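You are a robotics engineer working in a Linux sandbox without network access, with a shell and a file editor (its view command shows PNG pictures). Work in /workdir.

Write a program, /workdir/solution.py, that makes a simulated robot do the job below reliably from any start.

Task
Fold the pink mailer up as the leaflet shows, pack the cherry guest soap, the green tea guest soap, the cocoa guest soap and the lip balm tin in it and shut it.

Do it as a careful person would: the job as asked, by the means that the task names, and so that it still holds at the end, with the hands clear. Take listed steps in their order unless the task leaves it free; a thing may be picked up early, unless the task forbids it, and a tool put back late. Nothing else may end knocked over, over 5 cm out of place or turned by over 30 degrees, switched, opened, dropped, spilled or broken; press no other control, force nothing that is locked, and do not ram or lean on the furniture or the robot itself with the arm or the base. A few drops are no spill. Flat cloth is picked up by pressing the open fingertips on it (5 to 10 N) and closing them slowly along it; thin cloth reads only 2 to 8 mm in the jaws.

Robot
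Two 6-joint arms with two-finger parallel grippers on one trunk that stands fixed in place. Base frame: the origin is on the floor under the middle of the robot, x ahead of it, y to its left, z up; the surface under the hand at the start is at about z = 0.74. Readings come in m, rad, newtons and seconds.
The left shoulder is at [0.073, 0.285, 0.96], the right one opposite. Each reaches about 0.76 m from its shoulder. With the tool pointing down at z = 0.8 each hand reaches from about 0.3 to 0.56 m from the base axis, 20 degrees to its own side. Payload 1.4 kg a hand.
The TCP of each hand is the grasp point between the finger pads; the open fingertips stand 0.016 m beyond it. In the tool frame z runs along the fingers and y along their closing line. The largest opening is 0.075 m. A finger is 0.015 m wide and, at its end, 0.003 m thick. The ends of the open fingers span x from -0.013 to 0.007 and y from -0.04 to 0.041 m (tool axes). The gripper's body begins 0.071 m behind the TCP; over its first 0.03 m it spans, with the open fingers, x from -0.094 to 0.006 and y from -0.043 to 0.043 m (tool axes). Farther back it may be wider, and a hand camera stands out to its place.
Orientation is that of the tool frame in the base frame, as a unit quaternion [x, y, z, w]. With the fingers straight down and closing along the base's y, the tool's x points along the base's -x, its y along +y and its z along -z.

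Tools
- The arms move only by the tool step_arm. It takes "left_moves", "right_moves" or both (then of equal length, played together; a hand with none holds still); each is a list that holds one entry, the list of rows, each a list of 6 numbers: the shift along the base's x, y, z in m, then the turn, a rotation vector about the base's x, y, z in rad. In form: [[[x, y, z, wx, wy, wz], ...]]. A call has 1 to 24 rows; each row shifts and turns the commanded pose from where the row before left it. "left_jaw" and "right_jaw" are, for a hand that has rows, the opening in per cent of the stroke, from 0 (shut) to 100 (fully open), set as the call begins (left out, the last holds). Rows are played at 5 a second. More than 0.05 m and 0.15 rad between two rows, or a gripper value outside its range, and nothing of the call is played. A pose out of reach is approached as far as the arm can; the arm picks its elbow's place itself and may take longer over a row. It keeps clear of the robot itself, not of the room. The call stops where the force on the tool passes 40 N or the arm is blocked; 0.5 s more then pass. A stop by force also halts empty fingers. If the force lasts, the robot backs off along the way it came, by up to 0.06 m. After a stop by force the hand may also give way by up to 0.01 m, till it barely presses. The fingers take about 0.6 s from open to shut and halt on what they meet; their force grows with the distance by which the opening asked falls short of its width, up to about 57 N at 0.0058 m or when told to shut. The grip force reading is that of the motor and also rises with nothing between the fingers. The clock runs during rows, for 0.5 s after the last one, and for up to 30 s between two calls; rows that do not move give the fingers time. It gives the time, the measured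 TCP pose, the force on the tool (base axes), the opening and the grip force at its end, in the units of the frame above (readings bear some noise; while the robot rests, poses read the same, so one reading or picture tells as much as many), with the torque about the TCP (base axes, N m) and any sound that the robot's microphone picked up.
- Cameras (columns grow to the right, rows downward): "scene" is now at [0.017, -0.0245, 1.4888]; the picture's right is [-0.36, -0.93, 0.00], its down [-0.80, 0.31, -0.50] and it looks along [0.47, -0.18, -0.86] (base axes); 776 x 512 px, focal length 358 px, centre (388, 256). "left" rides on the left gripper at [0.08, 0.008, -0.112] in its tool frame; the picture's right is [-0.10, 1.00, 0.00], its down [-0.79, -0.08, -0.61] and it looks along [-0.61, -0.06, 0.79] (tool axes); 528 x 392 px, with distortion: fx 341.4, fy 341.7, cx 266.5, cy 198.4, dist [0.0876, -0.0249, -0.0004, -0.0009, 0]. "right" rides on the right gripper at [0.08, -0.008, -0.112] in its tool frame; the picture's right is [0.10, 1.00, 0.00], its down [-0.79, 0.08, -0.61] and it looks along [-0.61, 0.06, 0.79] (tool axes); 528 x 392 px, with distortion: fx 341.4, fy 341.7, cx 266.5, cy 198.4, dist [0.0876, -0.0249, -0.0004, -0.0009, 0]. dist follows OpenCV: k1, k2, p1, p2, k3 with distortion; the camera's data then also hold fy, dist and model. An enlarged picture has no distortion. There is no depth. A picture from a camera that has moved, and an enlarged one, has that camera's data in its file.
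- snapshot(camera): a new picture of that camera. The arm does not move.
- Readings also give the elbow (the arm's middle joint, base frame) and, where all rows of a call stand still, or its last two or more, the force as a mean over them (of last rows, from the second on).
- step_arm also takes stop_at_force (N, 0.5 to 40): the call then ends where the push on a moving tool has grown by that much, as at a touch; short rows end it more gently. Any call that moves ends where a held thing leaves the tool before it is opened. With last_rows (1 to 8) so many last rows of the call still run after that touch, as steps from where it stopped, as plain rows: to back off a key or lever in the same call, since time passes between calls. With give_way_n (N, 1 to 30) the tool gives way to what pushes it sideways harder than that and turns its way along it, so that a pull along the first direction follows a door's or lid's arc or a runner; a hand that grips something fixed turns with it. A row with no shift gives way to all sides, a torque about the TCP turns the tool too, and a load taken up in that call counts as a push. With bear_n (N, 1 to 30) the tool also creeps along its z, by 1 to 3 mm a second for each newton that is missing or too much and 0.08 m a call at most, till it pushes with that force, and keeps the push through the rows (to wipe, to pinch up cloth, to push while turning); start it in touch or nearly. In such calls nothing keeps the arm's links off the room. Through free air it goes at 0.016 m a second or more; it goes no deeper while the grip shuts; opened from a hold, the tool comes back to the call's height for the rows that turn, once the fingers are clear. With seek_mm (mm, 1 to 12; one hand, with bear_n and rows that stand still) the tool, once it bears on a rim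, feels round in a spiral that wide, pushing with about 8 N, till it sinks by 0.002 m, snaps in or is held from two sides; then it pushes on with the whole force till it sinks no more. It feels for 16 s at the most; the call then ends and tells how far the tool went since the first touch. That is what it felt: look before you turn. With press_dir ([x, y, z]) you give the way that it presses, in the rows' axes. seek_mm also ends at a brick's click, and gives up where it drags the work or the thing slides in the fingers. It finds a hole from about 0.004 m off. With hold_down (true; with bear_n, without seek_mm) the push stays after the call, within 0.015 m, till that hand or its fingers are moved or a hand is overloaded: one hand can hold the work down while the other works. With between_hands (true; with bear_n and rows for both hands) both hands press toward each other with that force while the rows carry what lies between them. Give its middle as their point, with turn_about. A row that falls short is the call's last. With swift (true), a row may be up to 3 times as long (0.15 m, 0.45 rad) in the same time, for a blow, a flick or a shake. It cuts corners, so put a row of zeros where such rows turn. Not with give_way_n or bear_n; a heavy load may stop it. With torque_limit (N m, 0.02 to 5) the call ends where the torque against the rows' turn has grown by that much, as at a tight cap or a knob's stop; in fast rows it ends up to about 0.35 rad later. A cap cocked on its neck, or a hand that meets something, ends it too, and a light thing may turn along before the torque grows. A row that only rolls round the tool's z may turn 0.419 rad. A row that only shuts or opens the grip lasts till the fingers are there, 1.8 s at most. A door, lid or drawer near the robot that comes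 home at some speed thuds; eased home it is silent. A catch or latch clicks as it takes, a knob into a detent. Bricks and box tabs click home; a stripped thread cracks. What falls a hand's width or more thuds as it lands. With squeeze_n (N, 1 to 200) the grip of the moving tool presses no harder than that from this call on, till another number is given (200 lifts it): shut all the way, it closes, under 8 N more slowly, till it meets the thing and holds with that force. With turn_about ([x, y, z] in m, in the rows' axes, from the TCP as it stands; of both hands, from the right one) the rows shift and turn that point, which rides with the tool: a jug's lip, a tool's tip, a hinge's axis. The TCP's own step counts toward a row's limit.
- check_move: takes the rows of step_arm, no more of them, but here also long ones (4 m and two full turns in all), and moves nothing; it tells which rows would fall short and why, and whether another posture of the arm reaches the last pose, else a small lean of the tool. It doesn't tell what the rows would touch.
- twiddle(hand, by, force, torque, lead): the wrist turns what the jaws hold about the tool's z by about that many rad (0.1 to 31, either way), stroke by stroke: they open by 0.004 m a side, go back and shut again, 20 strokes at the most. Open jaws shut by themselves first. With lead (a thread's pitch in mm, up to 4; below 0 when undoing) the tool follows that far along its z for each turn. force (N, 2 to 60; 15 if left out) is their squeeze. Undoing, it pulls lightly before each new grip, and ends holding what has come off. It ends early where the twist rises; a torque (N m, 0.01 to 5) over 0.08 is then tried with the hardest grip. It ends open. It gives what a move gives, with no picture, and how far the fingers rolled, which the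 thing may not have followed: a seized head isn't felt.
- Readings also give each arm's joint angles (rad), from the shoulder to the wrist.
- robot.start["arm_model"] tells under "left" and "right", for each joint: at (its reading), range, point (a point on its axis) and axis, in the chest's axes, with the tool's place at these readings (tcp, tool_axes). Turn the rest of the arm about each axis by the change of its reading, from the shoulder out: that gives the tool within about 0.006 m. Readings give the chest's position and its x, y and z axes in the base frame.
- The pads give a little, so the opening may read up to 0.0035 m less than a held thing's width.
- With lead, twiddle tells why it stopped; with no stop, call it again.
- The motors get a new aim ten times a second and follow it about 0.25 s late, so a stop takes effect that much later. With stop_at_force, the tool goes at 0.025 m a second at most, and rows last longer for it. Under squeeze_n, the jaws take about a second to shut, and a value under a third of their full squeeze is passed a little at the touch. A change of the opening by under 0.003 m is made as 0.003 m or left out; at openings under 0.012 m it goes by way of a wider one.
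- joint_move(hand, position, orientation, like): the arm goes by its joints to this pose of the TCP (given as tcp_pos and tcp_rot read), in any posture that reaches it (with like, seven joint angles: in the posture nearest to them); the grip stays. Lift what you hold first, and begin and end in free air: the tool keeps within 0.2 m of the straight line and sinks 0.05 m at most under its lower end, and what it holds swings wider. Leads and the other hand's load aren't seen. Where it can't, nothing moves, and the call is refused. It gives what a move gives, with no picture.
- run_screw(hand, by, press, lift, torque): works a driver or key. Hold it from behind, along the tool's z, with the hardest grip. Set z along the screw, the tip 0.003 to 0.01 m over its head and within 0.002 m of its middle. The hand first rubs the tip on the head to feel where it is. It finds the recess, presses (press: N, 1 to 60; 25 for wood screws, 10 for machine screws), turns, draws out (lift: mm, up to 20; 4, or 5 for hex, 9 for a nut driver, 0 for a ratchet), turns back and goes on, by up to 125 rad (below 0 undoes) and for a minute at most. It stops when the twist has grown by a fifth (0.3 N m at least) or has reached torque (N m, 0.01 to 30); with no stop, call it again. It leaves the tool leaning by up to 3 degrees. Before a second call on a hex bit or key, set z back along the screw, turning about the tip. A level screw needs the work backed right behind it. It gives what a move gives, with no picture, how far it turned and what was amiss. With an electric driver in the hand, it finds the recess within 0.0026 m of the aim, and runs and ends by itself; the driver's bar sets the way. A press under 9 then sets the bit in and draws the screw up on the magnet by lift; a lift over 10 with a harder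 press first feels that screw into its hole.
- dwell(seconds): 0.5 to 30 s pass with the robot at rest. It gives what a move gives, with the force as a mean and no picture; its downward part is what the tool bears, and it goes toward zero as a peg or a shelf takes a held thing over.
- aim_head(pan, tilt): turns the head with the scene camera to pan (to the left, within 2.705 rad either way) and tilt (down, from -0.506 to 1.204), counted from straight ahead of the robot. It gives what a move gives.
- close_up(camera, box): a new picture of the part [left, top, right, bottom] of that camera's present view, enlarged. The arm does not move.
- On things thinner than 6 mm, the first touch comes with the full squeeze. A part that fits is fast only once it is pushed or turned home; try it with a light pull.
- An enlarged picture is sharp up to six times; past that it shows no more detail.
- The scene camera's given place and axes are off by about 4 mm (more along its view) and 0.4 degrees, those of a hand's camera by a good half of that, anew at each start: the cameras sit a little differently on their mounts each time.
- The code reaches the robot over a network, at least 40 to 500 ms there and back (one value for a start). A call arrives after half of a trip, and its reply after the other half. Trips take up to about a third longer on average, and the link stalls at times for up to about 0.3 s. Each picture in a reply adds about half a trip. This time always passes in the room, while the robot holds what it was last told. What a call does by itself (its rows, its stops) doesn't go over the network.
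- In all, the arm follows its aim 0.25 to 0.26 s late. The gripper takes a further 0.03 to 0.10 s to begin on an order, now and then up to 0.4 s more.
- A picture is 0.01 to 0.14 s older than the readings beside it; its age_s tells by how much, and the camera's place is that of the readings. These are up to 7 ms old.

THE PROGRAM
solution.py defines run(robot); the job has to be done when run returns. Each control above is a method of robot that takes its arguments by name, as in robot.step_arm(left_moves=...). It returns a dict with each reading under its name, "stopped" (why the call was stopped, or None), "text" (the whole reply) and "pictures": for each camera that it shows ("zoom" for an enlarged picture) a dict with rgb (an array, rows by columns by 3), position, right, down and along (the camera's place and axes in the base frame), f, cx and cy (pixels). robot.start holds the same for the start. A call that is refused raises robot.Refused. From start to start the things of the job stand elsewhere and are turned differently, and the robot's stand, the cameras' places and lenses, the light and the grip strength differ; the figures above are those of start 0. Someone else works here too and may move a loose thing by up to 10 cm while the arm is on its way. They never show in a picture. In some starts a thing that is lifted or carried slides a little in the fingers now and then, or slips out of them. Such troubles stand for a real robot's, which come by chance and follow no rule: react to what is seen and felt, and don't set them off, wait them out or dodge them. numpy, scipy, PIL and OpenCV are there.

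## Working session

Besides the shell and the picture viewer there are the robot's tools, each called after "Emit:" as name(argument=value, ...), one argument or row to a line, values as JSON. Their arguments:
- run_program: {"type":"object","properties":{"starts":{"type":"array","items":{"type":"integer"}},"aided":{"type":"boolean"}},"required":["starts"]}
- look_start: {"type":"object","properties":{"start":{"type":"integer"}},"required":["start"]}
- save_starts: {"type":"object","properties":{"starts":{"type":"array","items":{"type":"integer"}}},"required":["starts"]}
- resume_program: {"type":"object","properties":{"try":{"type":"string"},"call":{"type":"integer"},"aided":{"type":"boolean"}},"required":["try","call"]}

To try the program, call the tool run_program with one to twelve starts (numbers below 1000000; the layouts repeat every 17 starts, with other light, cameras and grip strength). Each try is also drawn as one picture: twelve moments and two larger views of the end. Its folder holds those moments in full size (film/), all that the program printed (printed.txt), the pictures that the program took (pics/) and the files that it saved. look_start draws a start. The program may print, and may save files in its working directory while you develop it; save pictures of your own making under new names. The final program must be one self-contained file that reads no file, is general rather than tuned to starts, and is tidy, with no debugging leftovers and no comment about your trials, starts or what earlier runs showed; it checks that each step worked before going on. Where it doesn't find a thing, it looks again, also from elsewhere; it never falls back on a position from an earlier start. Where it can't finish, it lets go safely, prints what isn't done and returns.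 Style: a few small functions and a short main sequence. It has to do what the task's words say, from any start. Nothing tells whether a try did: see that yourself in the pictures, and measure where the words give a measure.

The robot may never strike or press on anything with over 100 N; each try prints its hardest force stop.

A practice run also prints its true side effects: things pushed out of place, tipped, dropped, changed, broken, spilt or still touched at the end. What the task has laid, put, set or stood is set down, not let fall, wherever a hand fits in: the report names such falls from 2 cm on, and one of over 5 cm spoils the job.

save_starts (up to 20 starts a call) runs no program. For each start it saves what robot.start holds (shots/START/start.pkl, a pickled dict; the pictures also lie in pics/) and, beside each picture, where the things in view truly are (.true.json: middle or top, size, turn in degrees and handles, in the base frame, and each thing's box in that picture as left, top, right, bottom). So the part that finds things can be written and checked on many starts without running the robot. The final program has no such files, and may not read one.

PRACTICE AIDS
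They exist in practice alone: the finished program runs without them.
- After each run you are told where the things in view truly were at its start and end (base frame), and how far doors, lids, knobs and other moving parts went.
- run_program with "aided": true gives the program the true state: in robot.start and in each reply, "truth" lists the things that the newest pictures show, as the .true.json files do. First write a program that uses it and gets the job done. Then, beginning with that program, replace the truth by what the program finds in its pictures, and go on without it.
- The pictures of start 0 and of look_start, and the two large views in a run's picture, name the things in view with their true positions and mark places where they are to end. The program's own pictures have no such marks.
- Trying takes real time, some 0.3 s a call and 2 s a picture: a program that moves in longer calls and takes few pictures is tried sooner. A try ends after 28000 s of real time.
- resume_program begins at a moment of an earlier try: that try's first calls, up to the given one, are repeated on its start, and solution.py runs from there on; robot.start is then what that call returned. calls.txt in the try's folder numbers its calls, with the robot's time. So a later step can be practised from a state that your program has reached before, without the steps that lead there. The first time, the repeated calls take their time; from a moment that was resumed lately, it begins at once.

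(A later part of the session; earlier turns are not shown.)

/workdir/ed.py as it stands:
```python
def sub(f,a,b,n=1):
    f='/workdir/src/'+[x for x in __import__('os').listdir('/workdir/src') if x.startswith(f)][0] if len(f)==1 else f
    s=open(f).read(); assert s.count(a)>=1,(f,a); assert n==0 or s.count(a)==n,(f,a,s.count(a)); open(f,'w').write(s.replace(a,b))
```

```bash
cd /workdir; cut -c1-130 runs/163_start6/log.txt | grep -v "choose\|sweep" | awk '/=== .* lock/{f=1} /=== .* (hold_box|set_box)/{f=0} f' | head -70
```

```text
=== 261 lock left t=379 real=749
262 lock/squeeze_wall l[49 98 40]P[1 -1 -1]w16.7/37 rbe=88 lbe=90 li=117 lo=90 lt=48 rfe=86 lfe=90 M[439 -159 -10 0]
263 lock/squeeze_wall l[49 98 40]P[1 -0 -1]w12.2/25 li=120 lt=54
264 lock/squeeze_wall l[51 96 42]P[-0 0 -1]w22.4/1 li=114 lt=42
265 lock/squeeze_wall l[51 96 40]P[3 -2 -5]w22.4/1 
266 lock/squeeze_wall l[50 99 38]P[3 -2 -5]w8.8/23 li=123 lt=56
267 lock l[50 100 36]P[2 -1 -9]w8.8/22 li=120 lt=59
268 lock/press l[51 101 35]P[3 -1 -11]w8.8/23 
269 lock/press l[51 102 35]P[4 -2 -12]w9.2/25 
270 lock/press l[52 102 35]P[4 -2 -13]w9.2/25 
271 lock/press l[48 100 27]P[2 -0 -9]w15.3/1 li=101 lt=72
272 lock l[48 99 29]P[2 -1 -4]w15.6/1 
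273 lock/squeeze_lightly l[48 101 29]P[1 -1 -3]w9.5/8 li=112 lt=68
274 lock l[47 102 27]P[2 -1 -8]w9.5/8 
275 lock/press l[47 102 27]P[2 -0 -8]w9.5/8 
276 lock/press l[48 102 27]P[1 -0 -8]w9.5/7 li=108 lt=72
277 lock/press l[48 102 26]P[1 -1 -9]w9.9/8 li=100 lt=80 [click, click]
278 lock/press l[47 101 25]P[0 0 -7]w14.6/0 li=90 lt=90
   LAG 0.16
279 lock/press l[47 101 24]P[0 0 -7]w15.0/0 
   LAG 0.16
280 lock l[48 100 27]P[-0 -0 -1]w15.0/0 
   LAG 0.16
281 clamp_side l[48 101 27]P[0 -1 -1]w8.8/59 
   LAG 0.16
282 keep_hold/press_down l[46 102 23]P[0 0 -10]w8.8/59 
   LAG 0.16
283 let_go/withdraw r[44 101 19]P[-0 -0 -0]w2.0/59 
284 let_go/withdraw r[43 101 19]P[0 -0 -1]w40.1/0 rfe=81
285 let_go/withdraw r[40 102 89]P[-2 0 1]w40.1/0 
=== 313 lock right t=496 real=1058
314 fold_side/lock r[43 99 23]P[-0 1 -4]w8.8/32 
315 lock/press r[43 98 23]P[1 1 -5]w8.8/31 
316 lock/press r[44 99 23]P[-0 1 -4]w8.8/32 rt=75 ri=105
317 lock/press r[44 100 23]P[0 0 -6]w8.8/32 rt=80 ri=100 [click, click]
318 lock/press r[43 99 21]P[0 1 -5]w15.0/0 rt=91 ri=89
319 lock/press r[44 99 21]P[-0 1 -5]w15.0/0 
320 fold_side/lock r[45 99 23]P[-1 0 1]w15.0/0 
321 fold_side/clamp_side r[45 100 22]P[-2 0 2]w8.8/58 
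322 keep_hold/press_down r[43 99 20]P[1 0 -10]w8.8/59 
323 let_go/withdraw l[38 102 27]P[0 0 -1]w8.5/59 ro=90
324 let_go/withdraw l[39 103 27]P[-0 0 -0]w39.4/0 
325 let_go/withdraw l[36 106 91]P[-2 0 2]w39.4/0 
```

```bash
cd /workdir; grep -n "order\[\|sampl\[" runs/162_start*/log.txt runs/163_start6/log.txt | cut -c1-200 | head -20; cat build.sh; head -30 src/a_math.py; cat src/g_moves.py
```

```text
runs/162_start6/log.txt:166:238 arrive/travel l[-17 252 60]P[0 0 1]  order[481 139 744 3 0]
# builds the self-contained program
cat src/*.py > solution.py && python3 -m py_compile solution.py && wc solution.py
import re
from collections import namedtuple

import cv2
import numpy as np
from scipy.optimize import least_squares
from scipy.spatial.transform import Rotation

X, Y, Z = np.eye(3)
ZERO = np.zeros(3)
SIDE = {"left": 1, "right": -1}
OTHER = {"left": "right", "right": "left"}
TABLE = 740.0


def spin(v):
    return cv2.Rodrigues(np.asarray(v, float))[0]


def rot(axis, degrees):
    return spin(np.asarray(axis, float) / np.linalg.norm(axis) * np.radians(degrees))


def turns(axis, angle):
    """Rotation matrices about a coordinate axis, for an array of angles in rad."""
    R = np.zeros(np.shape(angle) + (3, 3))
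    i, j = (axis + 1) % 3, (axis + 2) % 3
    R[..., axis, axis] = 1
    R[..., i, i] = R[..., j, j] = np.cos(angle)
    R[..., j, i] = np.sin(angle)


# Corners of the two shut fingers, and the ways in which a hand may press down with them.
FINGERS = np.array([(x, side * y, z) for z, back, y in ((0, -6, 3), (-10, -14, 4), (-20, -23, 5.5), (-30, -31, 7), (-42, -41, 11),
                                                        (-55, -52, 15), (-70, -75, 20)) for x in (back, 6) for side in (1, -1)])
PALM = np.array([6.0, 0, -87])
PRESSING = ANY_WAY[ANY_WAY[:, 2, 2] < -0.63][::2]


def under(hand, names, spot, push, off=0, **state):
    """Every way to lay the shut fingers against the outer face of a panel (and those level with it), with a cost for each."""
    T = hand.panel(names[0], **state)
    ways = T[:3, :3].T @ ANY_WAY
    points = [*spot, 0] + FINGERS @ ways.transpose(0, 2, 1)
    sides = [PRISMS.get("left_" + name, PRISMS.get(name))[:8] for name in names]
    within = np.min([(points[..., :2] @ planes[:, :2].T + planes[:, 3]).max(-1) for planes in sides], 0) < 2
    depth = np.where(within, points[..., 2], 0).max(1) + off
    k = key(apply(T, [*spot, 0] - np.outer(depth, Z)), ANY_WAY, push * T[:3, 2], **state)
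    return k, np.where(ways[:, 2, 2] > -0.72, depth / 40, 99)


def sweep(hand, stages, most=180, **options):
    """One key of each stage, so that the hand has room all along and turns little, and by most degrees at a time."""
    ways, total, last = None, None, None
    for k, cost in stages:
        q = hand.posture(k.T)
        some = np.flatnonzero((np.minimum(q - LOW, HIGH - q).min(1) > 0.08) & (cost < 99) | (len(q) == 1))
        require(len(some), f"the {hand.name} hand does not reach there")
        q, R = q[some], k.T[some, :3, :3].reshape(-1, 9)
        cost = cost[some] + worry(hand.room(q, k.jaw, k.state, **options))
        if ways is None:
            ways, total = some[:, None], cost
        else:
            steps = 1.5 * ((q * q).sum(1)[:, None] + (last[0] ** 2).sum(1) - 2 * q @ last[0].T) + total
            steps += 50 * (R @ last[1].T < 1 + 2 * np.cos(np.radians(most)))
            ways, total = np.c_[ways[steps.argmin(1)], some], cost + steps.min(1)
        last = q, R
    return [k._replace(T=k.T[i]) for (k, _), i in zip(stages, ways[total.argmin()])]


def push_round(hand, name, table, seconds, follower="lid"):
    """Folds a small flap by pushing from behind, holds it so that the crease sets, and goes back the same way.
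    The table has rows of its angle, the spot on it, the force, the distance from it, and the angle of a crease that gives way."""
    table = np.array(table, float)
    table = np.insert(table, range(1, len(table)), (table[1:] + table[:-1]) / 2, 0)
    stages = [under(hand, [name], spot, push, off, **{name: angle, follower: other}) for angle, *spot, push, off, other in table]
    keys = sweep(hand, [(backed(stages[0][0], 35), stages[0][1]), *stages], 23)
    arrive(hand, keys[0])
    hand.do(*keys[1:], step=20, rest=5 * seconds)
    hand.do(*map(backed, keys[-2:4:-1]), backed(keys[5], 30, 35))
    hand.expect(**{name: 0.56 * table[-1, 0]})


def touch_down(hand, k):
    """Sets the fingertips down gently, from just above the key."""
    hand.do(backed(k, up=9), keep=0.5)
    hand.do(k._replace(force=-4 * Z), step=4, turn=0.02)


def pinch(spot, heading, flip):
    """Poses in the flat drawing that hold the card by its faces, the fingers pointing along heading."""
    along = turns(2, np.radians(heading)) @ X
    across = np.multiply.outer(flip, Z)
    return pose(np.insert(np.float64(spot), 2, CARD / 2, -1), np.stack([np.cross(across, along), across, along], -1))


def carry(hand, force=ZERO, torque=ZERO, point=ZERO, **state):
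    """The key in which the hand has its panel when the creases stand so."""
    return Key(hand.panel(hand.held, **state) @ hand.grip, np.asarray(force, float), point, np.asarray(torque, float), 3, state)


def note_grip(hand, name, **state):
    """Checks that the fingers are shut on the card, and notes where they have it."""
    require(0.8 < hand.opening < 4.5, f"the {hand.name} hand does not hold the {name} panel")
    T = inv(hand.panel(name, **state)) @ hand.place()
    hand.held, hand.grip = name, pinch(T[:2, 3], azimuth(T[:3, 2]), np.sign(T[2, 1]))
    return hand.grip


def take(hand, name, grips, states=({},), cost=0):
    """Takes a standing panel by its faces, with that one of the grips that leaves most room in all the states."""
    keys = [Key(hand.panel(name, **state) @ grips, ZERO, ZERO, ZERO, 3, state) for state in states]
    keys = hand.choose([backed(keys[0], 48)._replace(jaw=45), *keys], cost, skip=[name, PANELS[name][0]])[0]
    arrive(hand, keys[0])
    hand.do(keys[1], step=20)
    hand.go(jaw=0, rest=2, squeeze_n=200)
    note_grip(hand, name, **states[0])


def best_place(rig, jobs, effort=0.3, together=True):
    """Where on the table the mailer leaves the hands most room for these (hand, key) jobs and can be slid to; and the cost."""
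    x, y, yaw = rig.M[0, 3], rig.M[1, 3], azimuth(rig.M[:3, 0])
    moves = grid(np.arange(-120, 200, 15), np.arange(-150, 151, 15), np.arange(-42, 43, 6))
    moves = moves[(abs(x + moves[:, 0] - 410) < 100) & (abs(yaw + moves[:, 2]) < 46) | ~moves.any(1)]
    cost = 0.006 * norm(moves * [1, 1, 2.5]) + effort * moves.any(1)
    rim = MAILER.edges(panels(np.eye(4), rig.angles))[0][::7]
    now = rig.ground.gap(apply(rig.M, rim)).min()
    for part in (0.33, 0.67, 1):
        places = pose(TABLE * Z) @ slide(*([x, y, yaw] + part * moves).T)
        cost += 0.4 * np.maximum(min(22, now + 12 * (part == 1)) - rig.ground.gap(apply(places, rim)).min(1), 0)
    cost += 0.4 * np.maximum(rig.ground.edge + 15 - apply(places, [(-64, 100, 0), (-64, -100, 0)])[..., 0].min(1), 0)
    places, cost = places[cost.argsort()[:1500]], np.sort(cost)[:1500]
    for hand in dict(jobs):
        keys = [k for h, k in jobs if h is hand]
        mates = [(hand.mate.posture(carry(hand.mate).T, places), 3)] if together and hand.mate.held else ()
        rooms = [hand.room(hand.posture(k.T, places), k.jaw, mates=mates) for k in keys]
        cost += worry(np.min(rooms, 0))
        tips = apply(places @ hand.mirror, [k.T[:3, 3] for k in keys])
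        cost += 0.4 * np.where(tips[..., 2] < TABLE + 5, np.maximum(rig.ground.edge + 20 - tips[..., 0], 0), 0).max(1)
    return places[cost.argmin()], cost.min()


def drag(rig, goal):
    """Draws the flat mailer toward the goal, with a fingertip of each hand pressed on it; it follows about half the way."""
    hands, keys = list(rig.hands.values()), {}
    for hand in hands:
        k = key((30, 125, 2), PRESSING, -4 * Z)
        there = k._replace(T=hand.local(goal) @ k.T)
        keys[hand] = hand.choose([k, there], 4 * abs(PRESSING[:, 1, 2] + 0.2), mates=())[0][0]
    for hand in hands:
        arrive(hand, backed(keys[hand], up=30))
    for hand in hands:
        touch_down(hand, keys[hand])
    for hand, k in keys.items():
        keys[hand] = k._replace(T=hand.place(), force=k.force + 2 * unit(apply(hand.local(goal), k.T[:3, 3]) - k.T[:3, 3]))
    rig.play({hand: [hand.command(k, M) for M in between(rig.M, goal, 8)] for hand, k in keys.items()}, rest=1)
    rig.M = between(rig.M, goal, 2)[0]
    for hand in hands:
        hand.withdraw(up=40)
    if not track(rig, [*(look(rig, hand) for hand in hands), overview(rig)]):
        inspect(hands[0])


def let_go(hand):
    """Opens the fingers and takes them clear: back along themselves off a pinched panel or from under a flap, else upward."""
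    upward = hand.held in ("base", None) and hand.place()[1, 3] < 120
    hand.withdraw(jaw=max(hand.opening + 15, 40), back=0 if upward else 55, up=75 if upward else 0)
    hand.idle = True


def press_down(hand, **options):
    hand.bear(carry(hand, -16 * Z, point=0.6 * PALM) if hand.held == "base" else carry(hand, -12 * Z), **options)


def shift(hand, goal):
    """Slides the mailer by the wall that the hand holds."""
    if not np.allclose(goal, hand.rig.M):
        hand.go(*[hand.command(carry(hand, -2 * Z), M) for M in between(hand.rig.M, goal, 6)], step=18)
        hand.rig.M = goal


def tipped(hand, **state):
    """The key in which the hand has the box tipped toward its own side."""
    if hand.held == "base":
        return carry(hand, -5 * Z, -200 * X, 0.6 * PALM, roll=-13)
    return carry(hand, 0.5 * Z, -50 * X, roll=-18, lift=45, **state)


def hold_box(hand, jobs, **loose):
    """Has the hand slide the box that it holds to the best place for the other hand's jobs, and press it down there."""
    shift(hand, best_place(hand.rig, jobs(hand.mate))[0])
    press_down(hand)
    inspect(hand.mate, **loose)
    if hand.locked:
        hand.grip = hand.place()
    elif hand.held == "base":
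        press_down(hand)
    else:
        note_grip(hand, hand.held)
```

```bash
cd /workdir; python3 - <<'E'
from ed import sub
sub('a','''import re
from collections''','''"""Folds the flat mailer into a box, packs the three soaps and the tin in it, and shuts it.

Lengths are in mm, the creases' angles in degrees, joint angles in rad. The mailer's frame has its origin in the middle of
its floor, u toward the lid, v to the left and z up. Every step looks or feels whether it has worked and raises Trouble if
not; it is then taken up again from what is seen.
"""
import re
from collections''')
E
cat src/j_goods.py src/k_lid.py; bash mocksum.sh 3 2>&1 | tail -5; bash build.sh; rm -rf src_164; cp -r src src_164
```

```text
# The goods: their place on the box's floor, and their colour and its spread as red, blue and light of a view.
TIN = "lip balm tin"
SLOTS = {"cherry soap": (29, 44), "green tea soap": (-21, 10), "cocoa soap": (29, -44), TIN: (-22, -52)}
COLOURS = {"cherry soap": [(0.47, 0.14, -0.1), (0.11, 0.15, 0.8)], "green tea soap": [(-0.14, -0.51, 0.1), (0.25, 0.25, 0.9)],
           "cocoa soap": [(0.34, -0.21, -0.6), (0.13, 0.1, 0.55)], TIN: [(0.85, 0.3, -0.75), (0.4, 0.28, 0.75)]}
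BAND = [(0.06, -0.05, 0.3), (0.14, 0.14, 0.65)]
BOARD, THICK = 8, 18
PLAN = grid(np.arange(150, 800, 2.5), np.arange(-750, 750, 2.5), [TABLE + THICK]).reshape(260, 600, 3)
PATCH = 2.5 * grid(np.arange(-20, 21), np.arange(-20, 21), [0]).reshape(41, 41, 3)


def likeness(view, colour):
    d = sum(((image - middle) / spread) ** 2 for image, middle, spread in zip((view.red, view.blue, view.light), *colour))
    return 1 / (1 + d * d)


def average(image, *zones):
    """For each place, a sum of the image's means over zones around it, each given with its factor."""
    return cv2.filter2D(image, -1, np.float32(sum(factor * zone / zone.sum() for factor, zone in zones)))


def soap_scores(own, band, yaw):
    """How much each place, seen from above, is like the middle of a soap with its white band."""
    u, v, _ = abs(PATCH @ rot(Z, yaw)).transpose(2, 0, 1)
    r = np.maximum(u - 31, v - 21)
    ring, ends, middle = ramp(r, 2, 5) * (r < 11), ramp(r, 1.2, -1.2) * ramp(u, 12, 15), ramp(r, 1.2, -1.2) * ramp(u, 15, 12)
    scores = average(own, (1, ends), (-1, ring)), average(band, (1, middle), (-0.7, ring), (-0.5, ends))
    return np.minimum(*scores) + 0.3 * np.maximum(*scores)


def tin_scores(own, white):
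    """The same for the tin: a red disc within a bright rim."""
    r = norm(PATCH)
    rings = np.array([[average(white, (1, ramp(norm(PATCH - rot(Z, a) @ X * radius), 2.6, 0))) for a in range(0, 360, 30)]
                      for radius in (17.5, 13, 23)])
    rim = ramp(rings[0] - rings[1:].max(0), 0, 0.25).mean(0)
    return np.maximum(average(own, (1, ramp(r, 17, 15)), (-2, ramp(r, 18, 21) * (r < 27))), 0) + 1.2 * rim - 0.2


def spot(name, views, level):
    """Where the pictures show this thing best, if it lies so high above the table: the middle of its underside, and a score."""
    sums = np.zeros((3, *PLAN.shape[:2]), np.float32)
    for view in views:
        points = apply(inv(view.C), PLAN + level * Z)
        weight = view.sample(view.free, points) * (points[..., 2] > 60) * (view.f * (view.C[2, 3] - TABLE) / norm(points) ** 2) ** 2
        white = view.light - view.red if name == TIN else likeness(view, BAND)
        sums += weight * [view.sample(image, points) for image in (likeness(view, COLOURS[name]), white, view.free)]
    images, yaws = sums[:2] / (sums[2] + 0.01), [0] if name == TIN else range(0, 180, 6)
    scores = np.array([tin_scores(*images) if name == TIN else soap_scores(*images, yaw) for yaw in yaws])
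    k, i, j = np.unravel_index(scores.argmax(), scores.shape)
    return pose(PLAN[i, j] + (level - THICK) * Z, rot(Z, yaws[k])), scores.max()


def in_box(rig, T):
    return (abs((inv(rig.M) @ T)[:2, 3]) < [55, 88]).all()


def sight(rig, name, view):
    """Notes the thing's place if the view shows it: on its board, on the bare table or in the box."""
    T, score = spot(name, [view], BOARD)
    around = apply(inv(view.C) @ T, [[rot(Z, a) @ [37, 0, -4] for a in range(0, 360, 20)]])
    level = CARD if in_box(rig, T) else 0 if view.sample(view.wood, around).mean() > 0.4 else BOARD
    if level != BOARD:
        T, score = spot(name, [view], level)
    if score > 0.42:
        rig.goods[name] = T
    return score > 0.42


def find(rig, name):
    """Looks for the thing where it was seen last, then all over the table."""
    last, tried = rig.goods[name][:3, 3], []
    for target in (last, last, *sorted(grid([330, 480], [-440, -220, 0, 220, 440], [TABLE]), key=lambda p: norm(p - last))):
        hand = rig.hands["left" if target[1] > rig.M[1, 3] / 2 else "right"]
        if sight(rig, name, view_from(hand, target, avoid=tried)):
            return
        tried = [hand.q]
    raise Trouble(f"the {name} is not found")


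def pack_keys(hand, name):
    """Keys to hover before the thing, take it, lift it, hold it over its slot and lay it there; and their cost.
    The jaws close across a soap, and in the box from front to back."""
    rig = hand.rig
    yaw, pitch, way, lean = np.radians(grid(range(0, 360, 20 if name == TIN else 180), range(-20, 41, 5), (-90, 90), range(0, 25, 6)).T)
    grip = pose(5 * Z, turns(1, -pitch) @ DOWN)
    taken = Key(hand.local(rig.goods[name] @ pose(ZERO, turns(2, yaw)) @ grip), ZERO, ZERO, ZERO, 70, {})
    slot = pose([*SLOTS[name], CARD] + np.outer(18 * np.sin(lean), Z), turns(1, -lean) @ turns(2, way))
    laid = Key(hand.local(rig.M @ slot @ grip), ZERO, ZERO, ZERO, 42, {})
    cost = 4 * lean + abs(pitch - 0.1) + 0.3 * norm(hand.posture(backed(taken, 55).T) - hand.q)
    return hand.choose([backed(taken, 55), taken, backed(taken, up=85), backed(laid, up=90), laid], cost, mates=())[::2]


def pick(hand, name, width):
    """Takes and lifts the thing after a close look; returns the key that lays it in its slot as it is held."""
    for attempt in range(4):
        hover, taken, lifted, _, laid = pack_keys(hand, name)[0]
        if attempt and norm((hand.posture(hover.T) - hand.aim) * WEIGHTS) < 0.4:
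            break
        hand.travel(hand.posture(hover.T), hover.jaw)
        require(attempt < 3 and sight(hand.rig, name, look(hand.rig, hand)), f"the {name} is not where it was")
    hand.do(backed(taken, 24), keep=0.5, step=20)
    hand.do(taken, keep=1, step=10)
    hand.go(jaw=0, rest=5, squeeze_n=15)
    require(abs(hand.opening - width) < 3.5, f"the {name} is not gripped")
    laid = laid._replace(T=laid.T @ pose((inv(taken.T) @ hand.place())[:3, 3] * [1, 0, 1]), jaw=None)
    hand.fetched = hand.command(lifted), hand.command(taken)
    hand.do(lifted, keep=1)
    return laid


def pack(rig, name):
    hand, width = min(rig.hands.values(), key=lambda hand: pack_keys(hand, name)[1]), 37 if name == TIN else 41.5
    laid = pick(hand, name, width)
    arrive(hand, backed(laid, up=90))
    for up, keep in ((35, 0.5), (10, 1)):
        require(abs(hand.opening - width) < 5, f"the {name} has slipped out")
        hand.do(backed(laid, up=up), keep=keep, step=20)
    hand.do(laid._replace(force=-2 * Z), keep=1, step=5)
    hand.go(jaw=width + 9, rest=2)
    hand.fetched, rig.goods[name] = None, rig.M @ pose([*SLOTS[name], CARD])
    hand.do(backed(laid, 35), backed(laid, 35, 70), keep=0.7)
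    hand.idle = True
    if not sight(rig, name, look(rig, hand)):
        find(rig, name)
    require(in_box(rig, rig.goods[name]), f"the {name} is not in the box")


def put_back(hand):
    """Sets what the hand still carries down where it was taken."""
    above, down = hand.fetched
    if hand.opening > 30:
        hand.travel(above)
        hand.go(down, step=12)
    hand.fetched = None


def pack_goods(rig):
    for name in SLOTS:
        if name not in rig.packed:
            find(rig, name)
            if not in_box(rig, rig.goods[name]):
                pack(rig, name)
            rig.packed.append(name)


TUCK_GRIPS = grid([283], [-25, 0, 25], range(170, 241, 10), [1, -1])
TUCK_GRIPS = pinch(TUCK_GRIPS[:, :2], *TUCK_GRIPS[:, 2:].T)
TUCK_FOLD = [dict(tuck=tuck, lid=lid) for tuck, lid in ((8, 0), (35, 2), (60, 3), (85, 3))]


def hold_tuck(hand, states):
    """Takes the tuck from above and presses the box down through the upright lid."""
    if hand.held != "tuck":
        take(hand, "tuck", TUCK_GRIPS, states)
    hand.bear(carry(hand, -9 * Z, **states[0]))
    hand.expect(**states[0])


def fold_wing(hand):
    """Overfolds a wing so far that it stays just short of square, and will rub on the side wall."""
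    for last in (142, 151, 160):
        first = hand.angle("wing")
        push_round(hand, "wing", [(angle, 189, 91.4 + out, push, off, 0) for angle, out, push, off in (
            (first, 44, 0, 10), (first + 22, 44, 2.5, 0), (max(55, first + 30), 44, 2.5, 0), (max(88, first + 40), 44, 2.5, 0),
            (122, 42, 2, 0), (last, 40, 2, 0))], 4)
        inspect(hand, wing=20)
        if hand.angle("wing") > 77:
            return
    raise Trouble(f"the {hand.name} wing does not stay in")


def fold_tuck(hand):
    """Bends the tuck forward and holds it so that its crease sets."""
    hand.bearing = None
    hand.do(*[carry(hand, [1.5, 0, -6], -130 * Y, 32 * Z, **state) for state in TUCK_FOLD[1:]], step=20, rest=12)
    hand.do(carry(hand, tuck=50, lid=0), step=20)
    hand.expect(tuck=50, lid=0)
    let_go(hand)


def vee(lid, tuck, pitch, along, more, down):
    """One finger behind the lid and one on the tuck, this far along it: they squeeze the two to a wedge and carry it."""
    def way(angle):
        return rot(-Y, angle) @ Z

    top, out = np.array([64, 0, 64.8]) + 123.7 * way(lid), along * way(lid + tuck) + 1.5 * way(lid + tuck - 90)
    across = way(90 + pitch)
    jaw = max((out @ way(lid + 90) + 1.5) / (across @ way(lid + 90)), out @ across + 1.5) + more
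    return key(top + out - across * jaw / 2, tilt(-90, pitch), [-0.3 * down * (lid > 5), 0, -down], jaw=jaw, lid=lid, tuck=tuck)


def closing_keys(lid=0, tuck=0):
    """The tuck is bent back just enough for its edge to pass inside the front wall: its spring is what keeps the lid shut."""
    return [vee(max(a, lid), max(b, tuck), *row) for a, b, *row in (
        (0, 52, 18, 42, 14, 0), (0, 90, 16, 42, 18, 2), (3, 118, 14, 44, 18, 4), (7, 122, 16, 44, 8, 3), (16, 124, 20, 44, 0, 3),
        (28, 124, 20, 44, 0, 3), (40, 124, 22, 42, 0, 3), (52, 124, 26, 38, 0, 3), (60, 124, 28, 32, 0, 3), (67, 116, 28, 26, 0, 3),
        (75, 112, 20, 22, 0, 3))]


def pressing_keys():
    return [key((u, 0, z), tilt(-90, 8), -down * Z, 30 * Y, jaw=60, lid=85, tuck=92)
            for u, z, down in ((-30, 95, 0), (-36, 80, 3), (-36, 66, 6), (-36, 66, 14))]


def shut_lid(hand):
    """Leads the lid down, unless the tuck is in already, and holds it shut while its crease sets."""
    lid = hand.angle("lid")
    keys = (closing_keys(lid, hand.angle("tuck")) if lid < 70 else []) + pressing_keys()
    arrive(hand, backed(keys[0], 22)._replace(jaw=42))
    for k in keys:
        hand.do(k, jaw=k.jaw, step=12, rest=35 if k is keys[-1] else 1, squeeze_n=200)
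    hand.expect(lid=88, tuck=90, wing=90)
    hand.mate.expect(wing=90)
    hand.withdraw(up=70)
    inspect(hand, lid=20)
    require(hand.angle("lid") > 84, "the lid does not stay shut")


def lid_cost(hand):
    return worry(np.min([hand.room(hand.posture(k.T), k.jaw, mates=()) for k in closing_keys()], 0))


def end_jobs(closer):
    """What both hands do at the folded box, and what this one does to shut it."""
    def at_tuck(hand, state, v, heading):
        return hand, Key(hand.panel("tuck", **state) @ pinch((283, v), heading, -1), ZERO, ZERO, ZERO, 3, {})

    return [(hand, key((29, 44, z), tilt(-90, 20, 0))) for hand in (closer, closer.mate) for z in (8, 100)] + \
           [at_tuck(closer, state, 0, 195) for state in TUCK_FOLD[::3]] + [at_tuck(closer.mate, TUCK_FOLD[0], 25, 225)] + \
           [(closer, k) for k in closing_keys()[::3]]


def close_box(rig):
    closer = min(rig.hands.values(), key=lid_cost)
    for hand in (closer, closer.mate):
        if hand.angle("wing") < 75 and hand.angle("lid") < 30:
            if hand.held:
                let_go(hand)
            hand.park()
            hold_tuck(hand.mate, TUCK_FOLD if hand.mate is closer else TUCK_FOLD[:1])
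            fold_wing(hand)
    if closer.mate.held:
        let_go(closer.mate)
    closer.mate.park()
    if closer.angle("tuck") < 35 and closer.angle("lid") < 30:
        hold_tuck(closer, TUCK_FOLD)
        fold_tuck(closer)
    shut_lid(closer)

3: l2 r23 l2 r19 l2 r22 l1 r22 r2 r3 l2 r1 l94 r2 690s
 1898 12320 91756 solution.py
```

Emit:
run_program(
  starts=[206,207,208,209,210,211,212,213,214,215,216,217],
)

```text
start 206: the program ran to its end; ended at 884 s after 514 calls; force stops 0; side effects: none; picture: runs/164_start206/film.png
truly, at the start (base frame, m): pink mailer middle [0.305, -0.045, 0.741], turned -108.0 degrees; cherry guest soap middle [0.33, 0.339, 0.757], turned -121.0 degrees; pink mailer inside top [0.308, -0.046, 0.743], turned -108.0 degrees; green tea guest soap middle [0.415, 0.287, 0.757], turned -121.0 degrees; cocoa guest soap middle [0.363, -0.349, 0.757], turned 130.0 degrees; pink mailer right back ear middle [0.355, -0.196, 0.741], turned to 0.0 degrees (shut 90.0, open 0.0); pink mailer left outer wall middle [0.345, 0.084, 0.741], turned to 0.0 degrees (shut 90.0, open 0.0); pink mailer left wall top middle [0.356, 0.117, 0.741], turned to 0.0 degrees (shut 90.0, open 0.0); pink mailer left inner wall middle [0.366, 0.15, 0.741], turned to 0.0 degrees (shut 90.0, open 0.0); pink mailer left front ear middle [0.254, 0.107, 0.741], turned to -0.0 degrees (shut 90.0, open 0.0); pink mailer right outer wall middle [0.264, -0.173, 0.741], turned to 0.0 degrees (shut 90.0, open 0.0); pink mailer back wall middle [0.396, -0.074, 0.741], turned to -0.0 degrees (shut 90.0, open 0.0); pink mailer right lid wing middle [0.451, -0.212, 0.741], turned to 0.0 degrees (shut 90.0, open 0.0); pink mailer right wall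 top middle [0.253, -0.206, 0.741], turned to 0.0 degrees (shut 90.0, open 0.0); pink mailer left back ear middle [0.433, 0.049, 0.741], turned to 0.0 degrees (shut 90.0, open 0.0); pink mailer right inner wall middle [0.243, -0.239, 0.741], turned to 0.0 degrees (shut 90.0, open 0.0)
truly, at the end (base frame, m): pink mailer middle [0.369, -0.004, 0.741], turned -86.0 degrees; cherry guest soap middle [0.391, 0.05, 0.752], turned -178.0 degrees; pink mailer inside top [0.373, -0.004, 0.743], turned -86.0 degrees; green tea guest soap middle [0.346, 0.004, 0.752], turned -179.0 degrees; sample board middle [0.325, -0.381, 0.744], turned 130.0 degrees; order board middle [0.373, 0.313, 0.744], turned -121.0 degrees; pink mailer left wall top middle [0.362, 0.096, 0.805], turned to 84.8 degrees (shut 90.0, open 0.0); pink mailer right wall top middle [0.375, -0.104, 0.805], turned to 89.6 degrees (shut 90.0, open 0.0); pink mailer right front ear middle [0.34, -0.106, 0.772], turned to 89.6 degrees (shut 90.0, open 0.0); pink mailer left outer wall middle [0.362, 0.099, 0.773], turned to 89.6 degrees (shut 90.0, open 0.0); pink mailer left front ear middle [0.326, 0.094, 0.772], turned to 89.6 degrees (shut 90.0, open 0.0); pink mailer right outer wall middle [0.376, -0.107, 0.773], turned to 89.6 degrees (shut 90.0, open 0.0); pink mailer left inner wall middle [0.362, 0.092, 0.774], turned to 94.6 degrees (shut 90.0, open 0.0); pink mailer left lid wing middle [0.362, 0.088, 0.779], turned to 89.1 degrees (shut 90.0, open 0.0); pink mailer right inner wall middle [0.375, -0.1, 0.774], turned to 89.8 degrees (shut 90.0, open 0.0); pink mailer right lid wing middle [0.375, -0.096, 0.779], turned to 89.1 degrees (shut 90.0, open 0.0)
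truly, parts that move: pink mailer right back ear turns from 90 (shut) to 0 (open) degrees: 0 at the start, -8.4 to 158.6 on the way, 89.6 at the end; pink mailer left outer wall turns from 90 (shut) to 0 (open) degrees: 0 at the start, 0 to 90.4 on the way, 89.6 at the end; pink mailer left wall top turns from 90 (shut) to 0 (open) degrees: 0 at the start, 0 to 89.1 on the way, 84.8 at the end; pink mailer left inner wall turns from 90 (shut) to 0 (open) degrees: 0 at the start, 0 to 109.4 on the way, 94.6 at the end; pink mailer left front ear turns from 90 (shut) to 0 (open) degrees: -0 at the start, -0 to 156 on the way, 89.6 at the end; pink mailer right outer wall turns from 90 (shut) to 0 (open) degrees: 0 at the start, 0 to 90.4 on the way, 89.6 at the end; pink mailer back wall turns from 90 (shut) to 0 (open) degrees: -0 at the start, -0 to 140 on the way, 91.2 at the end; pink mailer right lid wing turns from 90 (shut) to 0 (open) degrees: 0 at the start, 0 to 149.4 on the way, 89.1 at the end
Trouble: the green tea soap has slipped out.
Trouble: the cocoa soap has slipped out.
The mailer is folded, packed and shut.

start 207: the program ran to its end; ended at 971 s after 502 calls; force stops 0; side effects: none; picture: runs/164_start207/film.png
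truly, at the start (base frame, m): pink mailer middle [0.432, -0.198, 0.741], turned -74.0 degrees; cherry guest soap middle [0.451, 0.137, 0.757], turned -116.0 degrees; pink mailer inside top [0.436, -0.197, 0.743], turned -74.0 degrees; green tea guest soap middle [0.541, 0.094, 0.757], turned -116.0 degrees; cocoa guest soap middle [0.371, -0.5, 0.757], turned -90.0 degrees; lip balm tin middle [0.471, -0.5, 0.757], turned -90.0 degrees; pink mailer right front ear middle [0.376, -0.347, 0.741], turned to -0.0 degrees (shut 90.0, open 0.0); sample board middle [0.421, -0.5, 0.744], turned -90.0 degrees; pink mailer right wall top middle [0.478, -0.361, 0.741], turned to 0.0 degrees (shut 90.0, open 0.0); pink mailer right outer wall middle [0.469, -0.328, 0.741], turned to 0.0 degrees (shut 90.0, open 0.0); pink mailer right inner wall middle [0.488, -0.394, 0.741], turned to 0.0 degrees (shut 90.0, open 0.0); pink mailer front wall middle [0.34, -0.224, 0.741], turned to 0.0 degrees (shut 90.0, open 0.0); pink mailer right back ear middle [0.558, -0.296, 0.741], turned to 0.0 degrees (shut 90.0, open 0.0); pink mailer left front ear middle [0.306, -0.1, 0.741], turned to -0.0 degrees (shut 90.0, open 0.0); order board middle [0.496, 0.116, 0.744], turned -116.0 degrees; pink mailer back wall middle [0.524, -0.172, 0.741], turned to -0.0 degrees (shut 90.0, open 0.0)
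truly, at the end (base frame, m): pink mailer middle [0.378, -0.062, 0.741], turned -105.0 degrees; cherry guest soap middle [0.427, -0.024, 0.752], turned 167.0 degrees; green tea guest soap middle [0.366, -0.049, 0.752], turned 161.0 degrees; pink mailer right wall top middle [0.353, -0.159, 0.805], turned to 90.0 degrees (shut 90.0, open 0.0); pink mailer right outer wall middle [0.352, -0.163, 0.773], turned to 89.6 degrees (shut 90.0, open 0.0); pink mailer right lid wing middle [0.355, -0.152, 0.779], turned to 89.1 degrees (shut 90.0, open 0.0); sample board middle [0.421, -0.5, 0.744], turned -90.0 degrees; pink mailer lid middle [0.378, -0.062, 0.802], turned to 90.9 degrees (shut 90.0, open 0.0); pink mailer tuck flap middle [0.319, -0.047, 0.772], turned to 88.7 degrees (shut 90.0, open 0.0); pink mailer front wall middle [0.316, -0.046, 0.773], turned to 89.2 degrees (shut 90.0, open 0.0); pink mailer back wall middle [0.439, -0.078, 0.773], turned to 91.2 degrees (shut 90.0, open 0.0); pink mailer left wall top middle [0.403, 0.035, 0.805], turned to 89.1 degrees (shut 90.0, open 0.0); order board middle [0.496, 0.116, 0.744], turned -116.0 degrees; pink mailer left outer wall middle [0.404, 0.038, 0.773], turned to 89.6 degrees (shut 90.0, open 0.0); pink mailer left inner wall middle [0.402, 0.031, 0.774], turned to 90.2 degrees (shut 90.0, open 0.0); pink mailer left lid wing middle [0.401, 0.027, 0.779], turned to 89.1 degrees (shut 90.0, open 0.0)
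truly, parts that move: pink mailer right front ear turns from 90 (shut) to 0 (open) degrees: -0 at the start, -0 to 158.9 on the way, 89.6 at the end; pink mailer right wall top turns from 90 (shut) to 0 (open) degrees: 0 at the start, 0 to 98.1 on the way, 90 at the end; pink mailer right outer wall turns from 90 (shut) to 0 (open) degrees: 0 at the start, 0 to 90.4 on the way, 89.6 at the end; pink mailer right inner wall turns from 90 (shut) to 0 (open) degrees: 0 at the start, 0 to 109.1 on the way, 89.3 at the end; pink mailer front wall turns from 90 (shut) to 0 (open) degrees: 0 at the start, 0 to 90.8 on the way, 89.2 at the end; pink mailer right back ear turns from 90 (shut) to 0 (open) degrees: 0 at the start, -3.2 to 154.3 on the way, 89.6 at the end; pink mailer left front ear turns from 90 (shut) to 0 (open) degrees: -0 at the start, -0 to 152.7 on the way, 89.6 at the end; pink mailer back wall turns from 90 (shut) to 0 (open) degrees: -0 at the start, -0 to 136.7 on the way, 91.2 at the end
Trouble: the cocoa soap has slipped out.
The mailer is folded, packed and shut.

start 208: the program ran to its end; ended at 708 s after 447 calls; force stops 0; side effects: none; picture: runs/164_start208/film.png
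truly, at the start (base frame, m): pink mailer middle [0.362, -0.065, 0.741], turned -116.0 degrees; cherry guest soap middle [0.425, 0.294, 0.757], turned 129.0 degrees; pink mailer inside top [0.366, -0.066, 0.743], turned -116.0 degrees; green tea guest soap middle [0.348, 0.23, 0.757], turned 129.0 degrees; cocoa guest soap middle [0.361, -0.372, 0.757], turned 97.0 degrees; lip balm tin middle [0.262, -0.385, 0.757], turned 97.0 degrees; pink mailer front wall middle [0.277, -0.023, 0.741], turned to 0.0 degrees (shut 90.0, open 0.0); pink mailer left front ear middle [0.334, 0.092, 0.741], turned to -0.0 degrees (shut 90.0, open 0.0); pink mailer left outer wall middle [0.422, 0.057, 0.741], turned to 0.0 degrees (shut 90.0, open 0.0); pink mailer left wall top middle [0.437, 0.088, 0.741], turned to 0.0 degrees (shut 90.0, open 0.0); pink mailer right outer wall middle [0.303, -0.186, 0.741], turned to 0.0 degrees (shut 90.0, open 0.0); pink mailer right wall top middle [0.288, -0.217, 0.741], turned to 0.0 degrees (shut 90.0, open 0.0); pink mailer right front ear middle [0.222, -0.139, 0.741], turned to -0.0 degrees (shut 90.0, open 0.0); pink mailer left inner wall middle [0.452, 0.119, 0.741], turned to 0.0 degrees (shut 90.0, open 0.0); pink mailer right inner wall middle [0.273, -0.248, 0.741], turned to 0.0 degrees (shut 90.0, open 0.0); pink mailer right back ear middle [0.391, -0.221, 0.741], turned to 0.0 degrees (shut 90.0, open 0.0)
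truly, at the end (base frame, m): pink mailer middle [0.381, -0.069, 0.741], turned -100.0 degrees; cherry guest soap middle [0.416, -0.029, 0.752], turned -9.0 degrees; green tea guest soap middle [0.364, -0.054, 0.752], turned -12.0 degrees; sample board middle [0.311, -0.378, 0.744], turned 97.0 degrees; order board middle [0.386, 0.262, 0.744], turned 129.0 degrees; pink mailer right wall top middle [0.364, -0.167, 0.805], turned to 90.0 degrees (shut 90.0, open 0.0); pink mailer right outer wall middle [0.363, -0.17, 0.773], turned to 89.6 degrees (shut 90.0, open 0.0); pink mailer right front ear middle [0.329, -0.161, 0.772], turned to 89.6 degrees (shut 90.0, open 0.0); pink mailer right lid wing middle [0.365, -0.159, 0.779], turned to 89.1 degrees (shut 90.0, open 0.0); pink mailer right back ear middle [0.398, -0.173, 0.771], turned to 89.6 degrees (shut 90.0, open 0.0); pink mailer lid middle [0.382, -0.069, 0.802], turned to 90.9 degrees (shut 90.0, open 0.0); pink mailer front wall middle [0.318, -0.057, 0.773], turned to 89.2 degrees (shut 90.0, open 0.0); pink mailer tuck flap middle [0.321, -0.058, 0.772], turned to 88.7 degrees (shut 90.0, open 0.0); pink mailer back wall middle [0.444, -0.08, 0.773], turned to 91.2 degrees (shut 90.0, open 0.0); pink mailer left wall top middle [0.399, 0.03, 0.805], turned to 89.6 degrees (shut 90.0, open 0.0); pink mailer left front ear middle [0.364, 0.036, 0.772], turned to 89.6 degrees (shut 90.0, open 0.0)
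truly, parts that move: pink mailer front wall turns from 90 (shut) to 0 (open) degrees: 0 at the start, 0 to 90.2 on the way, 89.2 at the end; pink mailer left front ear turns from 90 (shut) to 0 (open) degrees: -0 at the start, -0 to 154.8 on the way, 89.6 at the end; pink mailer left outer wall turns from 90 (shut) to 0 (open) degrees: 0 at the start, 0 to 90.4 on the way, 89.6 at the end; pink mailer left wall top turns from 90 (shut) to 0 (open) degrees: 0 at the start, -0.7 to 96.8 on the way, 89.6 at the end; pink mailer right outer wall turns from 90 (shut) to 0 (open) degrees: 0 at the start, 0 to 90.4 on the way, 89.6 at the end; pink mailer right wall top turns from 90 (shut) to 0 (open) degrees: 0 at the start, -1 to 98.6 on the way, 90 at the end; pink mailer right front ear turns from 90 (shut) to 0 (open) degrees: -0 at the start, -0 to 160.8 on the way, 89.6 at the end; pink mailer left inner wall turns from 90 (shut) to 0 (open) degrees: 0 at the start, -0.6 to 107.7 on the way, 89.8 at the end
The mailer is folded, packed and shut.

start 209: the program ran to its end; ended at 642 s after 405 calls; force stops 0; side effects: none; picture: runs/164_start209/film.png
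truly, at the start (base frame, m): pink mailer middle [0.294, -0.122, 0.741], turned -90.0 degrees; cherry guest soap middle [0.338, 0.173, 0.757], turned 7.0 degrees; pink mailer inside top [0.298, -0.122, 0.743], turned -90.0 degrees; green tea guest soap middle [0.326, 0.273, 0.757], turned 7.0 degrees; cocoa guest soap middle [0.441, -0.498, 0.757], turned 71.0 degrees; lip balm tin middle [0.346, -0.466, 0.757], turned 71.0 degrees; pink mailer left outer wall middle [0.294, 0.013, 0.741], turned to 0.0 degrees (shut 90.0, open 0.0); pink mailer left wall top middle [0.295, 0.048, 0.741], turned to 0.0 degrees (shut 90.0, open 0.0); pink mailer left front ear middle [0.2, 0.007, 0.741], turned to -0.0 degrees (shut 90.0, open 0.0); pink mailer left inner wall middle [0.295, 0.082, 0.741], turned to 0.0 degrees (shut 90.0, open 0.0); pink mailer left back ear middle [0.389, 0.006, 0.741], turned to 0.0 degrees (shut 90.0, open 0.0); pink mailer front wall middle [0.198, -0.121, 0.741], turned to 0.0 degrees (shut 90.0, open 0.0); pink mailer back wall middle [0.389, -0.122, 0.741], turned to -0.0 degrees (shut 90.0, open 0.0); pink mailer left lid wing middle [0.485, -0.007, 0.741], turned to 0.0 degrees (shut 90.0, open 0.0); order board middle [0.332, 0.223, 0.744], turned 7.0 degrees; pink mailer lid middle [0.483, -0.123, 0.741], turned to 0.0 degrees (shut 90.0, open 0.0)
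truly, at the end (base frame, m): pink mailer middle [0.374, -0.033, 0.741], turned -107.0 degrees; cherry guest soap middle [0.415, 0.004, 0.752], turned -15.0 degrees; pink mailer inside top [0.377, -0.034, 0.743], turned -107.0 degrees; green tea guest soap middle [0.357, -0.031, 0.752], turned -15.0 degrees; cocoa guest soap middle [0.441, -0.498, 0.757], turned 71.0 degrees; lip balm tin middle [0.346, -0.466, 0.757], turned 71.0 degrees; pink mailer right lid wing middle [0.402, -0.162, 0.868], turned to 1.1 degrees (shut 90.0, open 0.0); order board middle [0.332, 0.223, 0.744], turned 7.0 degrees; sample board middle [0.394, -0.482, 0.744], turned 71.0 degrees; pink mailer right wall top middle [0.345, -0.129, 0.805], turned to 88.5 degrees (shut 90.0, open 0.0); pink mailer right outer wall middle [0.344, -0.132, 0.773], turned to 89.6 degrees (shut 90.0, open 0.0); pink mailer right back ear middle [0.379, -0.139, 0.772], turned to 89.6 degrees (shut 90.0, open 0.0); pink mailer tuck flap middle [0.438, -0.052, 0.957], turned to -0.9 degrees (shut 90.0, open 0.0); pink mailer lid middle [0.436, -0.052, 0.867], turned to 0.0 degrees (shut 90.0, open 0.0); pink mailer left wall top middle [0.402, 0.063, 0.805], turned to 89.9 degrees (shut 90.0, open 0.0); pink mailer left lid wing middle [0.469, 0.059, 0.868], turned to 1.3 degrees (shut 90.0, open 0.0)
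truly, parts that move: pink mailer left outer wall turns from 90 (shut) to 0 (open) degrees: 0 at the start, 0 to 90.5 on the way, 89.6 at the end; pink mailer left wall top turns from 90 (shut) to 0 (open) degrees: 0 at the start, -2.5 to 90.6 on the way, 89.9 at the end; pink mailer left front ear turns from 90 (shut) to 0 (open) degrees: -0 at the start, -0 to 159.5 on the way, 89.6 at the end; pink mailer left inner wall turns from 90 (shut) to 0 (open) degrees: 0 at the start, -2.3 to 107.5 on the way, 89.4 at the end; pink mailer left back ear turns from 90 (shut) to 0 (open) degrees: 0 at the start, -0.9 to 160 on the way, 89.6 at the end; pink mailer front wall turns from 90 (shut) to 0 (open) degrees: 0 at the start, 0 to 90.9 on the way, 89.1 at the end; pink mailer back wall turns from 90 (shut) to 0 (open) degrees: -0 at the start, -0 to 138.1 on the way, 89.3 at the end; pink mailer left lid wing turns from 90 (shut) to 0 (open) degrees: 0 at the start, 0 to 1.4 on the way, 1.3 at the end
Trouble: the right hand finds no clear way.
Trouble: the right hand finds no clear way.
Trouble: the right hand finds no clear way.
Trouble: the right hand finds no clear way.
Trouble: the right hand finds no clear way.
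Not done: packing it, shutting it.

start 210: the program ran to its end; ended at 825 s after 507 calls; force stops 0; side effects: none; picture: runs/164_start210/film.png
truly, at the start (base frame, m): pink mailer middle [0.466, -0.187, 0.741], turned -92.0 degrees; cherry guest soap middle [0.435, 0.124, 0.757], turned -90.0 degrees; pink mailer inside top [0.47, -0.187, 0.743], turned -92.0 degrees; green tea guest soap middle [0.535, 0.124, 0.757], turned -90.0 degrees; cocoa guest soap middle [0.421, -0.5, 0.757], turned -90.0 degrees; lip balm tin middle [0.521, -0.5, 0.757], turned -90.0 degrees; sample board middle [0.471, -0.5, 0.744], turned -90.0 degrees; order board middle [0.485, 0.124, 0.744], turned -90.0 degrees; pink mailer right inner wall middle [0.458, -0.391, 0.741], turned to 0.0 degrees (shut 90.0, open 0.0); pink mailer right front ear middle [0.367, -0.312, 0.741], turned to -0.0 degrees (shut 90.0, open 0.0); pink mailer right wall top middle [0.46, -0.356, 0.741], turned to 0.0 degrees (shut 90.0, open 0.0); pink mailer right outer wall middle [0.461, -0.322, 0.741], turned to 0.0 degrees (shut 90.0, open 0.0)
truly, at the end (base frame, m): cherry guest soap middle [0.438, -0.037, 0.752], turned 180.0 degrees; green tea guest soap middle [0.383, -0.069, 0.752], turned 174.0 degrees; pink mailer right wall top middle [0.397, -0.182, 0.805], turned to 89.8 degrees (shut 90.0, open 0.0); pink mailer right front ear middle [0.361, -0.18, 0.772], turned to 89.6 degrees (shut 90.0, open 0.0); pink mailer right outer wall middle [0.396, -0.186, 0.773], turned to 89.6 degrees (shut 90.0, open 0.0); pink mailer right lid wing middle [0.397, -0.175, 0.779], turned to 89.1 degrees (shut 90.0, open 0.0); sample board middle [0.471, -0.5, 0.744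], turned -90.0 degrees; pink mailer lid middle [0.404, -0.082, 0.802], turned to 90.9 degrees (shut 90.0, open 0.0); pink mailer front wall middle [0.34, -0.078, 0.773], turned to 89.2 degrees (shut 90.0, open 0.0); pink mailer tuck flap middle [0.343, -0.078, 0.772], turned to 88.7 degrees (shut 90.0, open 0.0); order board middle [0.483, 0.13, 0.744], turned -90.0 degrees; pink mailer back wall middle [0.467, -0.087, 0.773], turned to 91.2 degrees (shut 90.0, open 0.0); pink mailer left wall top middle [0.411, 0.017, 0.805], turned to 89.0 degrees (shut 90.0, open 0.0); pink mailer left front ear middle [0.376, 0.02, 0.772], turned to 89.6 degrees (shut 90.0, open 0.0); pink mailer left outer wall middle [0.412, 0.021, 0.773], turned to 89.6 degrees (shut 90.0, open 0.0); pink mailer left inner wall middle [0.411, 0.014, 0.774], turned to 90.4 degrees (shut 90.0, open 0.0)
truly, parts that move: pink mailer right inner wall turns from 90 (shut) to 0 (open) degrees: 0 at the start, 0 to 108.4 on the way, 89.5 at the end; pink mailer right front ear turns from 90 (shut) to 0 (open) degrees: -0 at the start, -0 to 162.7 on the way, 89.6 at the end; pink mailer right wall top turns from 90 (shut) to 0 (open) degrees: 0 at the start, 0 to 98.3 on the way, 89.8 at the end; pink mailer right outer wall turns from 90 (shut) to 0 (open) degrees: 0 at the start, 0 to 90.4 on the way, 89.6 at the end; pink mailer front wall turns from 90 (shut) to 0 (open) degrees: 0 at the start, 0 to 90.6 on the way, 89.2 at the end; pink mailer right back ear turns from 90 (shut) to 0 (open) degrees: 0 at the start, -3.5 to 152.3 on the way, 89.6 at the end; pink mailer left front ear turns from 90 (shut) to 0 (open) degrees: -0 at the start, -0 to 148.5 on the way, 89.6 at the end; pink mailer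 back wall turns from 90 (shut) to 0 (open) degrees: -0 at the start, -0 to 136.9 on the way, 91.2 at the end
The mailer is folded, packed and shut.

start 211: the program ran to its end; ended at 742 s after 470 calls; force stops 0; side effects: none; picture: runs/164_start211/film.png
truly, at the start (base frame, m): pink mailer middle [0.3, -0.036, 0.741], turned -110.0 degrees; cherry guest soap middle [0.339, 0.345, 0.757], turned -121.0 degrees; pink mailer inside top [0.304, -0.038, 0.743], turned -110.0 degrees; green tea guest soap middle [0.425, 0.295, 0.757], turned -121.0 degrees; cocoa guest soap middle [0.401, -0.391, 0.757], turned 77.0 degrees; lip balm tin middle [0.303, -0.369, 0.757], turned 77.0 degrees; pink mailer right back ear middle [0.345, -0.189, 0.741], turned to 0.0 degrees (shut 90.0, open 0.0); pink mailer left outer wall middle [0.346, 0.091, 0.741], turned to 0.0 degrees (shut 90.0, open 0.0); pink mailer left wall top middle [0.358, 0.124, 0.741], turned to 0.0 degrees (shut 90.0, open 0.0); pink mailer left front ear middle [0.255, 0.117, 0.741], turned to -0.0 degrees (shut 90.0, open 0.0); pink mailer left inner wall middle [0.369, 0.156, 0.741], turned to 0.0 degrees (shut 90.0, open 0.0); pink mailer right outer wall middle [0.255, -0.163, 0.741], turned to 0.0 degrees (shut 90.0, open 0.0); pink mailer right wall top middle [0.243, -0.196, 0.741], turned to 0.0 degrees (shut 90.0, open 0.0); pink mailer right lid wing middle [0.441, -0.209, 0.741], turned to 0.0 degrees (shut 90.0, open 0.0); pink mailer right inner wall middle [0.231, -0.228, 0.741], turned to 0.0 degrees (shut 90.0, open 0.0); pink mailer left back ear middle [0.432, 0.053, 0.741], turned to 0.0 degrees (shut 90.0, open 0.0)
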